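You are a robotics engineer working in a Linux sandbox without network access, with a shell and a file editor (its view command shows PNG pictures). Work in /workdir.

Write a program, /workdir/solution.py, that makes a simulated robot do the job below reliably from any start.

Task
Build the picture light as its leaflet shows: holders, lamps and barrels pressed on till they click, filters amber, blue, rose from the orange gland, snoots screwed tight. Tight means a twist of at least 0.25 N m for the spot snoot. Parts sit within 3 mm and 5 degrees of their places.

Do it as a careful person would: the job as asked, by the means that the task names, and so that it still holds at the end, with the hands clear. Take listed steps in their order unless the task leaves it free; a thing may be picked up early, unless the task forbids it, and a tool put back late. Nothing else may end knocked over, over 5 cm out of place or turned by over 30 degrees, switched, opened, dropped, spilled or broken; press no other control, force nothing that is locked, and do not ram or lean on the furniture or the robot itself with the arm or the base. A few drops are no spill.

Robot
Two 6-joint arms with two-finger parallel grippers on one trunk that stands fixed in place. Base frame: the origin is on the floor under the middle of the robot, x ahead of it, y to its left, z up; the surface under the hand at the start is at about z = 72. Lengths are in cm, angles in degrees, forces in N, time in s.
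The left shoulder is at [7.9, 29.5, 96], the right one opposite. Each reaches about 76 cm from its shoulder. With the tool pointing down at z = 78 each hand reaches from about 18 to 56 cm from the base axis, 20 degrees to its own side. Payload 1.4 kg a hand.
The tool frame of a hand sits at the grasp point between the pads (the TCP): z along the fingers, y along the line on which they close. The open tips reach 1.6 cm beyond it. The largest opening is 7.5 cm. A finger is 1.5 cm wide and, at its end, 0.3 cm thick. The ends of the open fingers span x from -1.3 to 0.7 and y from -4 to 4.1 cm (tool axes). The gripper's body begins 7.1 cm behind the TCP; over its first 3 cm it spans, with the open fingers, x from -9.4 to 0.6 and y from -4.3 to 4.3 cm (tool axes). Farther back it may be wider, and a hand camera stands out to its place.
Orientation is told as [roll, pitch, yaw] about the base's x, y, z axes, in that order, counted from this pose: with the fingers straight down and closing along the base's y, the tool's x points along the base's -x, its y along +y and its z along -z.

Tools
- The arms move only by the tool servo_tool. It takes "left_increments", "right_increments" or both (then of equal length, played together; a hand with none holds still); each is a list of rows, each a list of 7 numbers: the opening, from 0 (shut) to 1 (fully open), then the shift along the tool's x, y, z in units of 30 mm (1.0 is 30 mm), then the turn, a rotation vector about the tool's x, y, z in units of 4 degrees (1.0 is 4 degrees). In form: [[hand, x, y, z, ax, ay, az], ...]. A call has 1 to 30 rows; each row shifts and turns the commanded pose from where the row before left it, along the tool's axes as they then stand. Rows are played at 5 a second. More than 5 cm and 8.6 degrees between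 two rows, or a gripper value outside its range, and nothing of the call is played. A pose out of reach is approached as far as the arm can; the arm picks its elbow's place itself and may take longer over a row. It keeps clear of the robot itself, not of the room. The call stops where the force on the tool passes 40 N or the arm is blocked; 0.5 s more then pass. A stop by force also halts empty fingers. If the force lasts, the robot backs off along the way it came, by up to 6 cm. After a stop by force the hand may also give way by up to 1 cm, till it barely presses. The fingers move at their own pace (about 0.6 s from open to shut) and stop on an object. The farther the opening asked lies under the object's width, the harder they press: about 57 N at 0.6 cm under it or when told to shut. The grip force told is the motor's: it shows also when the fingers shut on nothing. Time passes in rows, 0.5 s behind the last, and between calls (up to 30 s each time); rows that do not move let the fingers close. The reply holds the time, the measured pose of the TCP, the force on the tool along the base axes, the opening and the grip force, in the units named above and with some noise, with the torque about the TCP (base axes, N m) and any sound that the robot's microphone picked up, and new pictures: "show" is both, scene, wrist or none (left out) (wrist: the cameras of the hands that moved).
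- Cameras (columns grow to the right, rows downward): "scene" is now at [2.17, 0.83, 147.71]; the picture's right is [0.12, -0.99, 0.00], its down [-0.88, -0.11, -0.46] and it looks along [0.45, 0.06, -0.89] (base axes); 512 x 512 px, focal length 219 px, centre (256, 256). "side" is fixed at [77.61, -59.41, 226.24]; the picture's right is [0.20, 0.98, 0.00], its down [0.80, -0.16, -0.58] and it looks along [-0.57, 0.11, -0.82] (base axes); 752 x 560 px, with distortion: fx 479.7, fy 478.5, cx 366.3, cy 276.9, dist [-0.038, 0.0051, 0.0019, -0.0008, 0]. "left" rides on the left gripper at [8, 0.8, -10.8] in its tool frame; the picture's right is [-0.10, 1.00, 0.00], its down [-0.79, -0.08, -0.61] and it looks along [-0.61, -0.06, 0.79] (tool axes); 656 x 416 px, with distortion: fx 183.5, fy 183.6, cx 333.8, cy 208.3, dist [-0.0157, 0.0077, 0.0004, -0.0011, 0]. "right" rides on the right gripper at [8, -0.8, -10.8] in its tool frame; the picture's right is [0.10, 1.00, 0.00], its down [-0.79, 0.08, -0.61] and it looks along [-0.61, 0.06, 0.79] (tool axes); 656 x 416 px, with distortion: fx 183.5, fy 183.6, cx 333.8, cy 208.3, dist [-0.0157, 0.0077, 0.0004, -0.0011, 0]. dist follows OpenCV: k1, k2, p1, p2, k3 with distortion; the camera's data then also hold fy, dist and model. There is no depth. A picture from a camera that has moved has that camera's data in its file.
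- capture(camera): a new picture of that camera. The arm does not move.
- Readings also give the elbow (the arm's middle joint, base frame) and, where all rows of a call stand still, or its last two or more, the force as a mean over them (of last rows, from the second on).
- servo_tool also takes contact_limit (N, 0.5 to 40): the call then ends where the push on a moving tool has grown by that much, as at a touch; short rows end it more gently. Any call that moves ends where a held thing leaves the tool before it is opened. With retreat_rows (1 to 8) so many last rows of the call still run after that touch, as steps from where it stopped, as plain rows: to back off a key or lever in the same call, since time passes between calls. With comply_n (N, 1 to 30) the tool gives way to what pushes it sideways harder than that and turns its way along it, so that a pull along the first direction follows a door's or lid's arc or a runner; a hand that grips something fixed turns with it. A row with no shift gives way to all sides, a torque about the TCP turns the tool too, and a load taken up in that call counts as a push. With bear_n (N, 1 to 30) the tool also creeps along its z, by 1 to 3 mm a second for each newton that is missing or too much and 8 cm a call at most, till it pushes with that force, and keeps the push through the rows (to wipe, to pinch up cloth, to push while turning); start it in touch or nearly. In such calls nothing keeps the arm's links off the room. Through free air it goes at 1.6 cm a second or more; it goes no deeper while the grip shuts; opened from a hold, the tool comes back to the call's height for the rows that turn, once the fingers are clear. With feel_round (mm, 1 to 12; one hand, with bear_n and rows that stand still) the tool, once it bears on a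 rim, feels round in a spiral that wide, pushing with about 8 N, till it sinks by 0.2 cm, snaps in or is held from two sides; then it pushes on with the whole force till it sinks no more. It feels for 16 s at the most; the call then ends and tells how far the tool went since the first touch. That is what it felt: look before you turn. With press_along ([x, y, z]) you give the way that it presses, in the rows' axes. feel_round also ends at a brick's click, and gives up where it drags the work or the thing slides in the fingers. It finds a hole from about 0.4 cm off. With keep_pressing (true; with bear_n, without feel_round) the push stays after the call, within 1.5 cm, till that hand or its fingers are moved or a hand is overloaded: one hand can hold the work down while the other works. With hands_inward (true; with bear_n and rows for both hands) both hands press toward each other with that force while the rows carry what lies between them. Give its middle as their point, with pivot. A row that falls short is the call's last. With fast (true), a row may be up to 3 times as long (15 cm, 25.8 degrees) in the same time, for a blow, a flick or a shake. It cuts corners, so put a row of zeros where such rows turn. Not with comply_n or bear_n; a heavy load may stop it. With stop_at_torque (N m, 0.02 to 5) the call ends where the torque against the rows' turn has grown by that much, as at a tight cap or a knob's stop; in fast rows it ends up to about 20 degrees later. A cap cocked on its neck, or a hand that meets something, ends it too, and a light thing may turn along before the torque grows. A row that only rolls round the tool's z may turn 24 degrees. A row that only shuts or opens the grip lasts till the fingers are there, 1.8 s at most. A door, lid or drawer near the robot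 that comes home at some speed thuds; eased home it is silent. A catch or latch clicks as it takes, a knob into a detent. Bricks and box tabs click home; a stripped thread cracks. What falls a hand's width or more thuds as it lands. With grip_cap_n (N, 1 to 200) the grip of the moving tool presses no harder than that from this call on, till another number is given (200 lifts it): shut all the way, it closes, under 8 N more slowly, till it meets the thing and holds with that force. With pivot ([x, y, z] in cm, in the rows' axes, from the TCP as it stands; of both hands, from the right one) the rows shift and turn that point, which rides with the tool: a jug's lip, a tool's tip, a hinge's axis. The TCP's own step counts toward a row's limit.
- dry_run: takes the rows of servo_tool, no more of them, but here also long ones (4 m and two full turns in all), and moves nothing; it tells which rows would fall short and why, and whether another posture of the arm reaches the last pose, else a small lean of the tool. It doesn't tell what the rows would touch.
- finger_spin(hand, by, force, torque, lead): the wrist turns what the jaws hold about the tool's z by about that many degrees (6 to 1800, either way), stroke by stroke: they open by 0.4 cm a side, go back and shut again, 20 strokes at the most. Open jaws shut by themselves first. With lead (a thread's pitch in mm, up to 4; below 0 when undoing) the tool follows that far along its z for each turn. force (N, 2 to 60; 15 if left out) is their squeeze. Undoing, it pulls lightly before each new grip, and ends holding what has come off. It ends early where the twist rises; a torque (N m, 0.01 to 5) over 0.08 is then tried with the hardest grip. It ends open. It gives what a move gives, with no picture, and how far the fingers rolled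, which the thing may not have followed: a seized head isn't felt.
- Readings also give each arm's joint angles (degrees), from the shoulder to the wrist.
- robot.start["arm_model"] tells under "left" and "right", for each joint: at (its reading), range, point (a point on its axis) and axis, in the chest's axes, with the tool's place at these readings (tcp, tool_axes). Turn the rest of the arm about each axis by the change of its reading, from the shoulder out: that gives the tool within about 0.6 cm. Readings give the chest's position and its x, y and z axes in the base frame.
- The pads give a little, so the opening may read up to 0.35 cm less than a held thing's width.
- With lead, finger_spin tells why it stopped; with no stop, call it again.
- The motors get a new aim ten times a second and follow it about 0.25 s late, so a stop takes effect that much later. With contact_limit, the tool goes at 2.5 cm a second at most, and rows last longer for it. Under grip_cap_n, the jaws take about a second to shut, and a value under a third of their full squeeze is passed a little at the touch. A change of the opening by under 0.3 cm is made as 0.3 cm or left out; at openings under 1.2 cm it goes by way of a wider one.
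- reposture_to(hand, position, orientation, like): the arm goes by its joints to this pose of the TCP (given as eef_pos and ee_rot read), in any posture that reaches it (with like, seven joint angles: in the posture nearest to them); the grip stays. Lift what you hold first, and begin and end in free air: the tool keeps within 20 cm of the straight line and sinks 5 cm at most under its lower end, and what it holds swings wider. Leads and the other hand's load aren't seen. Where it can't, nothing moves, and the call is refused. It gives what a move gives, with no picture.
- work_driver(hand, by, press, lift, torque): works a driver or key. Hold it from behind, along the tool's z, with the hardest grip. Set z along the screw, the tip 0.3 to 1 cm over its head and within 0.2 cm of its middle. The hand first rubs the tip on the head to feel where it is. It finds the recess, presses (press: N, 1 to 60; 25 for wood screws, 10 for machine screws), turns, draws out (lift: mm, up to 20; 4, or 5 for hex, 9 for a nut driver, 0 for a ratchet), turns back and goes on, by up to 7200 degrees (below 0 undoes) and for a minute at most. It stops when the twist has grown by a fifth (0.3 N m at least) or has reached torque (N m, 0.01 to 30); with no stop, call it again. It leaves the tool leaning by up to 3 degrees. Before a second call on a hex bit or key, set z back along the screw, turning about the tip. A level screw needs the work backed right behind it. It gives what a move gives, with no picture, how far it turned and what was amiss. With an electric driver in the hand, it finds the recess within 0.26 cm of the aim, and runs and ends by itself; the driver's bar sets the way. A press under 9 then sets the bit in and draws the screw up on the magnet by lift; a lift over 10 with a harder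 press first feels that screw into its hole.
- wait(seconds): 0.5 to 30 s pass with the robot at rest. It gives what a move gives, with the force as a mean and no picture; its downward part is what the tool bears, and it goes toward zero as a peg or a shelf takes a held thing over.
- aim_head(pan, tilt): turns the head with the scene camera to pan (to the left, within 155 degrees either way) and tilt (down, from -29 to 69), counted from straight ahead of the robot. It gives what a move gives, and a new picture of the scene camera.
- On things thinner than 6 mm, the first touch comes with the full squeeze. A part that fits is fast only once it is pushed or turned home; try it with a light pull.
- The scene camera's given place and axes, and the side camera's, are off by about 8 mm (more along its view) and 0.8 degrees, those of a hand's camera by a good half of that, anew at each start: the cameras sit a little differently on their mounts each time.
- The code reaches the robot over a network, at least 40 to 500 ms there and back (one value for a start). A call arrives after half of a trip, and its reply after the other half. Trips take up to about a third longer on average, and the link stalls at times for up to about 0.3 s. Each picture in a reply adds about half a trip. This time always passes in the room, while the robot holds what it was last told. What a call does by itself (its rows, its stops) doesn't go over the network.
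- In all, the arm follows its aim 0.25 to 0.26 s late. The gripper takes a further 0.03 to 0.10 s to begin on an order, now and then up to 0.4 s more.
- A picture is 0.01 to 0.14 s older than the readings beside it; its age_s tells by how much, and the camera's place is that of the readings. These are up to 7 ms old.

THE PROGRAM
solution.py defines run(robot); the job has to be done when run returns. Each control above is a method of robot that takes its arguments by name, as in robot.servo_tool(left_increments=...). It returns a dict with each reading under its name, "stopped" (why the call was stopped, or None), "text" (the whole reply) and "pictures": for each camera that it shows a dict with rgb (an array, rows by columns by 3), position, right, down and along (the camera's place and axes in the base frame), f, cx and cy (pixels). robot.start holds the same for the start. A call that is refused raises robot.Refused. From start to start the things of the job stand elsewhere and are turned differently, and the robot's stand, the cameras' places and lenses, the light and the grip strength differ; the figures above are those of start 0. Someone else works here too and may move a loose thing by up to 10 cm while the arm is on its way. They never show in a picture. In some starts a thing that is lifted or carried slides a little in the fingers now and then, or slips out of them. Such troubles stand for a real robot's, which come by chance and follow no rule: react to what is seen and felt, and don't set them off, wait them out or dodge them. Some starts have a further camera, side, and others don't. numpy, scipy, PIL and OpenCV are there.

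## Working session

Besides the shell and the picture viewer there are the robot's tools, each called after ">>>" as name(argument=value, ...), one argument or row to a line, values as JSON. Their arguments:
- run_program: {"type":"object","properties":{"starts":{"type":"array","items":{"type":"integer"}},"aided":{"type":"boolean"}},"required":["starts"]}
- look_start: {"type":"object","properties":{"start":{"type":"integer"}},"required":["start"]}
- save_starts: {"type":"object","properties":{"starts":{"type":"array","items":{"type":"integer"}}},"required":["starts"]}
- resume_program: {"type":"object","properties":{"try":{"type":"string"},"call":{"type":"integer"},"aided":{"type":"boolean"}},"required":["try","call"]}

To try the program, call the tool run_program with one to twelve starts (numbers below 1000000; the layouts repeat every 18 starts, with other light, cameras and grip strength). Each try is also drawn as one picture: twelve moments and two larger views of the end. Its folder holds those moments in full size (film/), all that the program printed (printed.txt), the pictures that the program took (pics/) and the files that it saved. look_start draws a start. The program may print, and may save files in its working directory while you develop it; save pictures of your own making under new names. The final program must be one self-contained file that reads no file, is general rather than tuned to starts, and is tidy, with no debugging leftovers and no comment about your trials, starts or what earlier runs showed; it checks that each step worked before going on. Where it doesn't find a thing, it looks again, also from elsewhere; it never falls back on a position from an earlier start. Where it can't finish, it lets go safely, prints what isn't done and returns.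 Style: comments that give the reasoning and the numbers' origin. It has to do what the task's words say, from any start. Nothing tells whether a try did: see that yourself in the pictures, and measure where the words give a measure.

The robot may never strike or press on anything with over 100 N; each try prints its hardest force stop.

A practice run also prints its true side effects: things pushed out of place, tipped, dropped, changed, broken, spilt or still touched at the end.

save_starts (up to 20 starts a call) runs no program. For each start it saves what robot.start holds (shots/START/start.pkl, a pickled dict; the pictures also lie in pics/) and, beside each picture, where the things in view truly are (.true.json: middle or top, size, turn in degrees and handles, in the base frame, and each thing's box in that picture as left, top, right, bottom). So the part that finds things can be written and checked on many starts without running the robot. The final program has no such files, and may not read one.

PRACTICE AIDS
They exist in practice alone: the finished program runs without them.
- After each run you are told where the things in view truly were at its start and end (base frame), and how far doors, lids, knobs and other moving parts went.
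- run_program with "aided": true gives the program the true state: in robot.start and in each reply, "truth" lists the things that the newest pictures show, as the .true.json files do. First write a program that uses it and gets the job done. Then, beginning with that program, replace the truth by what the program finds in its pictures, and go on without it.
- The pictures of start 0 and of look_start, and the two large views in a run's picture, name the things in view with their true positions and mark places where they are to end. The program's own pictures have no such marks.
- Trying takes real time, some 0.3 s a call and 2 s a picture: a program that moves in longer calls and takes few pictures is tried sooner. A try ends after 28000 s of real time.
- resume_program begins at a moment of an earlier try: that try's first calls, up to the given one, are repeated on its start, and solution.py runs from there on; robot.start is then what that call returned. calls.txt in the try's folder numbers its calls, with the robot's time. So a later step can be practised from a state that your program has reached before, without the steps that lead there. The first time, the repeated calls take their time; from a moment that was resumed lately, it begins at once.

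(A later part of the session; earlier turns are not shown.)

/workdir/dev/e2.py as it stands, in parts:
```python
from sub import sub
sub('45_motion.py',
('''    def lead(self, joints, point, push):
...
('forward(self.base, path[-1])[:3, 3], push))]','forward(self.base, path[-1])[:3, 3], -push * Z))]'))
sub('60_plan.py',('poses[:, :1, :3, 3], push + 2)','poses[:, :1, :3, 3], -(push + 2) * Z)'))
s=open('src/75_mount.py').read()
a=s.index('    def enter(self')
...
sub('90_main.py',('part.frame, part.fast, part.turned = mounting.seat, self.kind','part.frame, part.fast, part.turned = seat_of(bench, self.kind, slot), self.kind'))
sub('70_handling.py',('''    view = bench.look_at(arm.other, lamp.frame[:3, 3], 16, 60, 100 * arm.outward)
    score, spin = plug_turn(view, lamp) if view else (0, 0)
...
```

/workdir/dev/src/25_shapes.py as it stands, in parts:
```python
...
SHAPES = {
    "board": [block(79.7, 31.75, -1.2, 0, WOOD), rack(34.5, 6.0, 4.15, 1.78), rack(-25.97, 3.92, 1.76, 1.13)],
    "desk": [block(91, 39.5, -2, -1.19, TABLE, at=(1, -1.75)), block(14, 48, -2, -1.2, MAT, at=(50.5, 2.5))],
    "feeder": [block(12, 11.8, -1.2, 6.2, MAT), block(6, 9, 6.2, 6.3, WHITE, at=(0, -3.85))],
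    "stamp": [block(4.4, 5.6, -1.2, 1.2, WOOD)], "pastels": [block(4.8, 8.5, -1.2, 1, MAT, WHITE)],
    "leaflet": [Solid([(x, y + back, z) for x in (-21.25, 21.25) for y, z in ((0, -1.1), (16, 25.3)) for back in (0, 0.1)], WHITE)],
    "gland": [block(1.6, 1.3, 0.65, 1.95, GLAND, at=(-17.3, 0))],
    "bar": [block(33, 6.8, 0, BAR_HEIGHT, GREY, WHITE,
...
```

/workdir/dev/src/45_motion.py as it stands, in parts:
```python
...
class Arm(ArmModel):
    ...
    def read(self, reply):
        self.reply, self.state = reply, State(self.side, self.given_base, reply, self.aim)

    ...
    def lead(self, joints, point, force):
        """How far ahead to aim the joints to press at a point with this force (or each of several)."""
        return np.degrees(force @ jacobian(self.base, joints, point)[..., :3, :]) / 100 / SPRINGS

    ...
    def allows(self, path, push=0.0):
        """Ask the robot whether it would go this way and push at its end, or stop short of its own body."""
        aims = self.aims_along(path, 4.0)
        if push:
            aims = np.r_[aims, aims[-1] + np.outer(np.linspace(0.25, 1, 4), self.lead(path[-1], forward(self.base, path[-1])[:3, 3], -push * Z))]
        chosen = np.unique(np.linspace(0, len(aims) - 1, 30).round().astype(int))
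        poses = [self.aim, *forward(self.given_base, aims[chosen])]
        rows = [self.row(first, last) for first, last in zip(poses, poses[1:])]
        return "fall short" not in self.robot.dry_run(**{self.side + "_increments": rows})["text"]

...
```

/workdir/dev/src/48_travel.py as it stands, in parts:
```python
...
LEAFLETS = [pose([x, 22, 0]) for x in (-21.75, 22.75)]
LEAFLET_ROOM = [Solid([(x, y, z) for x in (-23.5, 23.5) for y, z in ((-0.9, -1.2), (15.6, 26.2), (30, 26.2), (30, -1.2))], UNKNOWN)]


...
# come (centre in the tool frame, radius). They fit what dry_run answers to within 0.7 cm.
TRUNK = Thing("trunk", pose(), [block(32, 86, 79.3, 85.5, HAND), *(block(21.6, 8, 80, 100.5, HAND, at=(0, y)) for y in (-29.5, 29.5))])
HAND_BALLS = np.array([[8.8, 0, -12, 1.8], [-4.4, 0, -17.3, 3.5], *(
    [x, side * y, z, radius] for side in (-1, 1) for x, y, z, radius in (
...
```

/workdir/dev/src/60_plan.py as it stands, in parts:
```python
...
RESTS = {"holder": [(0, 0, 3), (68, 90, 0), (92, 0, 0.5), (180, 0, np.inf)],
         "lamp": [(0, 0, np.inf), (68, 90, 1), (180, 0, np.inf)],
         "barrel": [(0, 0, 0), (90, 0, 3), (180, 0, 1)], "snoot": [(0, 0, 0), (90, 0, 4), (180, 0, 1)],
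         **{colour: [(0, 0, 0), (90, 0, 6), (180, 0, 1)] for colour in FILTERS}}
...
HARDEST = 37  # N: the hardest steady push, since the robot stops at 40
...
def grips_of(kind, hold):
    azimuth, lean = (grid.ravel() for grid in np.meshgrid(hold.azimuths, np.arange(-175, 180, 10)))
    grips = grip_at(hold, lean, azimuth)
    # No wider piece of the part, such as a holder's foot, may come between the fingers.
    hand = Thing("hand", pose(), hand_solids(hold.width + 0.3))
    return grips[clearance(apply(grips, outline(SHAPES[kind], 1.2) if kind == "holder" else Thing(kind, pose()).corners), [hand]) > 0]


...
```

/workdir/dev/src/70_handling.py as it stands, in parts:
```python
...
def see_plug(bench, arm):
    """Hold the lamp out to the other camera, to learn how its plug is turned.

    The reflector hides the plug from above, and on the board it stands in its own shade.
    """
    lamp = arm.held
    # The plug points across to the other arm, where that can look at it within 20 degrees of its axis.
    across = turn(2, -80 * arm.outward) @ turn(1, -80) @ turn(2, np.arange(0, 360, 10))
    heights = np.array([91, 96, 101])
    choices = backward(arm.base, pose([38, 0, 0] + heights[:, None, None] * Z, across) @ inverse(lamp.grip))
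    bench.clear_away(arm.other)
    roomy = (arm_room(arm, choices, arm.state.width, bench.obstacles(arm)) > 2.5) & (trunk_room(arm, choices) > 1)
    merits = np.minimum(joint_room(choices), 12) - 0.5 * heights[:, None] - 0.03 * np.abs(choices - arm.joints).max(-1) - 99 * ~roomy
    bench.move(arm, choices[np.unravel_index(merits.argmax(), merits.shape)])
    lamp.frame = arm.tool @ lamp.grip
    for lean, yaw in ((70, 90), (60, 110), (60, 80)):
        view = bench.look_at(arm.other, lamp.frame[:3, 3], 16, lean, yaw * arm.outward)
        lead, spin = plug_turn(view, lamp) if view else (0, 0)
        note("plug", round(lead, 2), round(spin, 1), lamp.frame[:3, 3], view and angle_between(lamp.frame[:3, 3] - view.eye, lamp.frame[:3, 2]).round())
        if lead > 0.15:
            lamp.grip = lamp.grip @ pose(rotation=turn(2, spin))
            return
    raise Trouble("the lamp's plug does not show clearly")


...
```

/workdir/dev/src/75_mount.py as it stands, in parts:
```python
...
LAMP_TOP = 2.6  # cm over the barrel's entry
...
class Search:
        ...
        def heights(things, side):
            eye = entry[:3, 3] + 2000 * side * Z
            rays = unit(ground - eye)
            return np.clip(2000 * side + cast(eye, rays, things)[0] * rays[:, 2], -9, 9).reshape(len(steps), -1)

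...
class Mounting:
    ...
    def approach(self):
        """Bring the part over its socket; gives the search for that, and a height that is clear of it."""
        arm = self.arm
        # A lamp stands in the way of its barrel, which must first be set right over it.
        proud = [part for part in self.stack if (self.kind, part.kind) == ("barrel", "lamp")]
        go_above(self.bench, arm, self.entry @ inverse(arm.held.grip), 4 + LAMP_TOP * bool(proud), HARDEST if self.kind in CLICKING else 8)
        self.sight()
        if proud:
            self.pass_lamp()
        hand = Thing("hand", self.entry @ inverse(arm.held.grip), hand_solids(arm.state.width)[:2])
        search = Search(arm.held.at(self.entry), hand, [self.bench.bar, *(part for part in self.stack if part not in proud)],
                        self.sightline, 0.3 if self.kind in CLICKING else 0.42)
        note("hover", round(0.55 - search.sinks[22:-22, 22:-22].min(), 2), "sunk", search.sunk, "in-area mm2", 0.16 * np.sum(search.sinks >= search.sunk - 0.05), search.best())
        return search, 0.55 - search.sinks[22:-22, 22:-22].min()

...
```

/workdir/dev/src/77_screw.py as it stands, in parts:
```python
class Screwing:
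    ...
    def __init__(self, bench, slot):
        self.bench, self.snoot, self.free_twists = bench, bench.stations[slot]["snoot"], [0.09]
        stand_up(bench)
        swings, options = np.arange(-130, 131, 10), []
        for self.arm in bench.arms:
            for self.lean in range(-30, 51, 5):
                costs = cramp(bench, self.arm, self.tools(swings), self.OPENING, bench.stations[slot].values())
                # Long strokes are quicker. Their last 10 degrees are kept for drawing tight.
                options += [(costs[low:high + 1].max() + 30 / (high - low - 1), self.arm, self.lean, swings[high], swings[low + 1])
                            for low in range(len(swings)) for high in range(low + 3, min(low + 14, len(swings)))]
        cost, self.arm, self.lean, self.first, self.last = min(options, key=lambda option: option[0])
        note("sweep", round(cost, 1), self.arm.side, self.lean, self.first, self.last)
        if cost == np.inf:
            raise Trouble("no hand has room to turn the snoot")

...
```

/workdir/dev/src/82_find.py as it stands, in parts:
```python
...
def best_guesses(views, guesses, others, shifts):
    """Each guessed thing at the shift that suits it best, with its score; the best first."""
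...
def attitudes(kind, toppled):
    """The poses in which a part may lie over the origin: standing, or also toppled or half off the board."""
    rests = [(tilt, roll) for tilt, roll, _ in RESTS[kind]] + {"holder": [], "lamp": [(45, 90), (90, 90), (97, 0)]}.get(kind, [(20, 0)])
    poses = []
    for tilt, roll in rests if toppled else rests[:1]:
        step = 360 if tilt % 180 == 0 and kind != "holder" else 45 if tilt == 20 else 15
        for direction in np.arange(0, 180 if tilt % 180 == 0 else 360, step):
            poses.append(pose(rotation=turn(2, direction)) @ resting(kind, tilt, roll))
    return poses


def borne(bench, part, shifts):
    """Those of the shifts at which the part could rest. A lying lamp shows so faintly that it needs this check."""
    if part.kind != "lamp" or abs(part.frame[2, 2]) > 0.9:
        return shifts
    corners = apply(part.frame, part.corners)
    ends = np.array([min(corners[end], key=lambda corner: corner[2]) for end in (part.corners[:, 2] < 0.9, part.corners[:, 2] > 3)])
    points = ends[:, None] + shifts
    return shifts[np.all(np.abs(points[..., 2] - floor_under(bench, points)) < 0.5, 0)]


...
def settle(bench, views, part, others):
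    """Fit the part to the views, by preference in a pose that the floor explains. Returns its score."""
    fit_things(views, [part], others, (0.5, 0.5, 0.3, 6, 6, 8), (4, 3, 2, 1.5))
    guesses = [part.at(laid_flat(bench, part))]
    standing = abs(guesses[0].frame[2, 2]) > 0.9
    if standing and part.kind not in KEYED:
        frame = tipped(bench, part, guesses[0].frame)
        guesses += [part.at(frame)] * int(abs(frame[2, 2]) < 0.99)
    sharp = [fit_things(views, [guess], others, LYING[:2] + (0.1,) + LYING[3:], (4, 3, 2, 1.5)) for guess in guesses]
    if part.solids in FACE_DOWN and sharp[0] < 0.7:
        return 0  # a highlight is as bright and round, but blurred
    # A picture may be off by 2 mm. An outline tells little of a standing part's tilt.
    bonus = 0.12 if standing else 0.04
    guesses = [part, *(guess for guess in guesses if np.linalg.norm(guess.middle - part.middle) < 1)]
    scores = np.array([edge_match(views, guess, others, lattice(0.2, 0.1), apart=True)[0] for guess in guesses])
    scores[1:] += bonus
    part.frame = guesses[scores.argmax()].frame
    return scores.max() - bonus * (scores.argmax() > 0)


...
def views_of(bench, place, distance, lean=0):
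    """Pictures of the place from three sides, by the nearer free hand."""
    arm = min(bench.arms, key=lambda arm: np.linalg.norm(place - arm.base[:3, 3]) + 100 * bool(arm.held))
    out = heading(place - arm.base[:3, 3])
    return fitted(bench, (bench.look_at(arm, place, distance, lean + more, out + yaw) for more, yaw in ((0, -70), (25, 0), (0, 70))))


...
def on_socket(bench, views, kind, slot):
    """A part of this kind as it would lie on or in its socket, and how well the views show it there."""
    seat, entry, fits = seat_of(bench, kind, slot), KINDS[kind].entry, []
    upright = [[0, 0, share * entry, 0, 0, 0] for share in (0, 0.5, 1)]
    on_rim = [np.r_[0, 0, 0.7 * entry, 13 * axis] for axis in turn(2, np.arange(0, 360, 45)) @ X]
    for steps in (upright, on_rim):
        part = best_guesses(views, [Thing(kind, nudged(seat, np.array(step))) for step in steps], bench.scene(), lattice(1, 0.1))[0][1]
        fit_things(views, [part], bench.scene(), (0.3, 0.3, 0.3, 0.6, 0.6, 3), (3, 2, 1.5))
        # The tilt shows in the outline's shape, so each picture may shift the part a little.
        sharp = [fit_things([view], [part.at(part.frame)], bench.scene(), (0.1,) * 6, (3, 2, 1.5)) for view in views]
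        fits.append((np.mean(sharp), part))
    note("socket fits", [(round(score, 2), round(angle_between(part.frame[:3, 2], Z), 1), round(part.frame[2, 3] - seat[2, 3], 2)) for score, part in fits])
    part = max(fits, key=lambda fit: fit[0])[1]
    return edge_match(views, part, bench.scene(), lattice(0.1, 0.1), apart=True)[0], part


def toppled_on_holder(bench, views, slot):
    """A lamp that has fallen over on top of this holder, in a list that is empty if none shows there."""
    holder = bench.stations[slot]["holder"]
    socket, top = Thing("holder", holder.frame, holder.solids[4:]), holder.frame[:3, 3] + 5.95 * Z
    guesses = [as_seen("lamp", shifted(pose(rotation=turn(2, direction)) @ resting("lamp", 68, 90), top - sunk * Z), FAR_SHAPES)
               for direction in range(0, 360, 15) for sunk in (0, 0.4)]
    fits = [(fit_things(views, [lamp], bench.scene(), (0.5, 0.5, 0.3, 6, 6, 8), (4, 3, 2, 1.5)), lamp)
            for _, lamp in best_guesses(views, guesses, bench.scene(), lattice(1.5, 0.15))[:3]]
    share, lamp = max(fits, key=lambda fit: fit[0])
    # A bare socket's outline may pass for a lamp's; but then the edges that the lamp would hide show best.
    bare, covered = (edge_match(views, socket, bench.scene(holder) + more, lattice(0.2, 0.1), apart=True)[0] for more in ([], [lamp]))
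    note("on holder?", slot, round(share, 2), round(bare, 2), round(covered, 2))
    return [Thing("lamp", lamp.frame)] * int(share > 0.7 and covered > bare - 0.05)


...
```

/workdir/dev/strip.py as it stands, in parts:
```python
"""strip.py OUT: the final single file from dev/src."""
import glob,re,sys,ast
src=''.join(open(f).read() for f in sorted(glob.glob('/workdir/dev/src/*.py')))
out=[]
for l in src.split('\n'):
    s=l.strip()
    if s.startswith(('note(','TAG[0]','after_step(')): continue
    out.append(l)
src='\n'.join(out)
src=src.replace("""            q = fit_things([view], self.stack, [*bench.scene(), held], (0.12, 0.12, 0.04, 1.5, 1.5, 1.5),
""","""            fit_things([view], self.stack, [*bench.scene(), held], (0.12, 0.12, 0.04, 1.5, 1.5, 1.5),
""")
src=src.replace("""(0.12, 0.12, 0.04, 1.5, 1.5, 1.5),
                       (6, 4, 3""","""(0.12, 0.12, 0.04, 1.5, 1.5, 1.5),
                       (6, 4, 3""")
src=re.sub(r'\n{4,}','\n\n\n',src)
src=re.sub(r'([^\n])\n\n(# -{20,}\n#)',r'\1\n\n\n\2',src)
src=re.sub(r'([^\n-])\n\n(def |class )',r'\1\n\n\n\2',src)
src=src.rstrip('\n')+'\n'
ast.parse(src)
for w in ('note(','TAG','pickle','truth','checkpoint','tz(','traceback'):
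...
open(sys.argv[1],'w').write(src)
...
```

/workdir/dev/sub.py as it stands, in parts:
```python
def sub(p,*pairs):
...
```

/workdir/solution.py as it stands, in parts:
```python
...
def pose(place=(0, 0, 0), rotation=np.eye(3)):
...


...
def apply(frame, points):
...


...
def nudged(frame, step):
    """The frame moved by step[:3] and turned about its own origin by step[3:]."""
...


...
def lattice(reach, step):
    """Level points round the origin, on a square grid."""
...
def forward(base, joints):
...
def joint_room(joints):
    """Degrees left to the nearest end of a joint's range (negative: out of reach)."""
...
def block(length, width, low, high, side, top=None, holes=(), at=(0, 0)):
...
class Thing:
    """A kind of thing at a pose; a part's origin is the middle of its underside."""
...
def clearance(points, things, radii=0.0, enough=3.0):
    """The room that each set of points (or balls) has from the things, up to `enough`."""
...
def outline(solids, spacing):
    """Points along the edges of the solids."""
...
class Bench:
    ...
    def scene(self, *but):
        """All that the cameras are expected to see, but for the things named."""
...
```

```bash
cd /workdir; cat > /tmp/e5.py <<'E'
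exec(open('/workdir/dev/sub.py').read())
sub('25_shapes.py',('''for x in (-21.25, 21.25) for y, z in ((0, -1.1), (16, 25.3)) for back in (0, 0.1)], WHITE)],''','''for x in (-21.25, 21.25)
                       for y, z in ((0, -1.1), (16, 25.3)) for back in (0, 0.1)], WHITE)],'''))
sub('45_motion.py',('''            aims = np.r_[aims, aims[-1] + np.outer(np.linspace(0.25, 1, 4), self.lead(path[-1], forward(self.base, path[-1])[:3, 3], -push * Z))]
''','''            lead = self.lead(path[-1], forward(self.base, path[-1])[:3, 3], -push * Z)
            aims = np.r_[aims, aims[-1] + np.outer(np.linspace(0.25, 1, 4), lead)]
'''))
sub('48_travel.py',('''for x in (-23.5, 23.5) for y, z in ((-0.9''','''for x in (-23.5, 23.5)
                       for y, z in ((-0.9'''),
('''85.5, HAND), *(block(21.6''','''85.5, HAND),
                                *(block(21.6'''))
sub('60_plan.py',('''    return grips[clearance(apply(grips, outline(SHAPES[kind], 1.2) if kind == "holder" else Thing(kind, pose()).corners), [hand]) > 0]
''','''    points = outline(SHAPES[kind], 1.2) if kind == "holder" else Thing(kind, pose()).corners
    return grips[clearance(apply(grips, points), [hand]) > 0]
'''))
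sub('70_handling.py',('''    merits = np.minimum(joint_room(choices), 12) - 0.5 * heights[:, None] - 0.03 * np.abs(choices - arm.joints).max(-1) - 99 * ~roomy
''','''    way = np.abs(choices - arm.joints).max(-1)
    merits = np.minimum(joint_room(choices), 12) - 0.5 * heights[:, None] - 0.03 * way - 99 * ~roomy
'''))
sub('75_mount.py',('''4 + LAMP_TOP * bool(proud), HARDEST if''','''4 + LAMP_TOP * bool(proud),
                 HARDEST if'''))
sub('77_screw.py',('''(high - low - 1), self.arm, self.lean, swings[high]''','''(high - low - 1),
                             self.arm, self.lean, swings[high]'''))
sub('82_find.py',('''    rests = [(tilt, roll) for tilt, roll, _ in RESTS[kind]] + {"holder": [], "lamp": [(45, 90), (90, 90), (97, 0)]}.get(kind, [(20, 0)])
''','''    on_steps = {"holder": [], "lamp": [(45, 90), (90, 90), (97, 0)]}.get(kind, [(20, 0)])
    rests = [(tilt, roll) for tilt, roll, _ in RESTS[kind]] + on_steps
'''),
('''corner[2]) for end in (part.corners[:, 2] < 0.9''','''corner[2])
                     for end in (part.corners[:, 2] < 0.9'''),
('''out + yaw) for more, yaw in ((0, -70)''','''out + yaw)
                          for more, yaw in ((0, -70)'''),
('''        part = best_guesses(views, [Thing(kind, nudged(seat, np.array(step))) for step in steps], bench.scene(), lattice(1, 0.1))[0][1]
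''','''        guesses = [Thing(kind, nudged(seat, np.array(step))) for step in steps]
        part = best_guesses(views, guesses, bench.scene(), lattice(1, 0.1))[0][1]
'''),
('''apart=True)[0] for more in ([], [lamp]))''','''apart=True)[0]
                     for more in ([], [lamp]))'''))
E
python3 /tmp/e5.py; export OMP_NUM_THREADS=1; bash dev/go.sh; bash dev/allfake.sh 047_start122; tail -n 2 /tmp/fk/047_start122.txt; python3 dev/strip.py /workdir/solution.py; python3 dev/undef.py solution.py; cp solution.py dev/old/final_v1.py; cp -r dev/src dev/old/src_final_v1; python3 -c "import solution" && tail -n 75 solution.py
```

```text
[1027s] ALL DONE
cpu 67
2740 lines; longest 130
undefined []
        return not self.unfinished


def clear_behind(bench):
    """Bring forward the parts that the growing light would put out of reach."""
    def ease(part):
        hold = KINDS[part.kind].hold
        return handling(bench, part, part.frame[None], grips_of(part.kind, hold), hold).min()

    for part in [part for part in bench.loose if part.kind != "holder"]:
        now = ease(part)
        for slot, station in enumerate(bench.stations):
            for kind in list(KINDS)[:list(KINDS).index(part.kind) + 1]:
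                station[kind] = Thing(kind, seat_of(bench, kind, slot))
        later = ease(part)
        bench.stations = [{}, {}, {}]
        if later > max(now + 2, EASY):
            stage = Stage(bench, part.kind, [])
            try:
                stage.fetch(Plan(bench, part, None))
            except SETBACKS:
                back_off(bench)
            empty_hands(stage)


def empty_hands(stage):
    """Put down what a hand holds: at a good place if that works, else wherever it comes to rest."""
    for arm in stage.bench.arms:
        for _ in range(3):
            try:
                if arm.held:
                    stage.set_aside(arm)
            except SETBACKS:
                back_off(stage.bench)


def prepare(bench):
    """Find everything; returns the leaflet's steps."""
    views = calibrate(bench)
    survey(bench, views)
    order = find_gland(bench, views)
    find_neighbours(bench, views)
    find_parts(bench, views)
    if bench.missing:
        find_parts(bench, fitted(bench, overview(bench, 40)) + views)
    return order


def stages_for(bench, order):
    return [Stage(bench, kind, [order[FILTERS.index(kind)]] if kind in FILTERS else order) for kind in KINDS]


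def build(bench):
    """Follow the leaflet, step by step. Returns what is left undone."""
    try:
        order = prepare(bench)
    except SETBACKS as trouble:
        return f"nothing is mounted, since {trouble}"
    clear_behind(bench)
    stages = stages_for(bench, order)
    for stage in stages:
        if not stage.carry_out():
            empty_hands(stage)
            left = ", ".join(f"{len(own.unfinished)} x {own.kind}" for own in stages if own.unfinished)
            return f"still to mount: {left} ({stage.last_trouble})"
    return None


def run(robot):
    bench = Bench(robot)
    undone = build(bench)
    for arm in bench.arms:
        with suppress(Trouble):
            bench.clear_away(arm)
    print(f"Not done: {undone}." if undone else "The picture light is built.")
```

```bash
cd /workdir; sed -i 's/"""Find everything; returns the leaflet.s steps."""/"""Find everything; returns the slots in their order from the gland."""/' dev/src/90_main.py; python3 dev/strip.py /workdir/solution.py; cp solution.py dev/old/final_v1.py; grep -n "Find everything" solution.py; grep -c "open(\|pickle\|truth" solution.py; rm -rf __pycache__; df -h /workdir | tail -1
```

```text
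2740 lines; longest 130
2702:    """Find everything; returns the slots in their order from the gland."""
0
/dev/vda        252G   20G   62G  24% /
```

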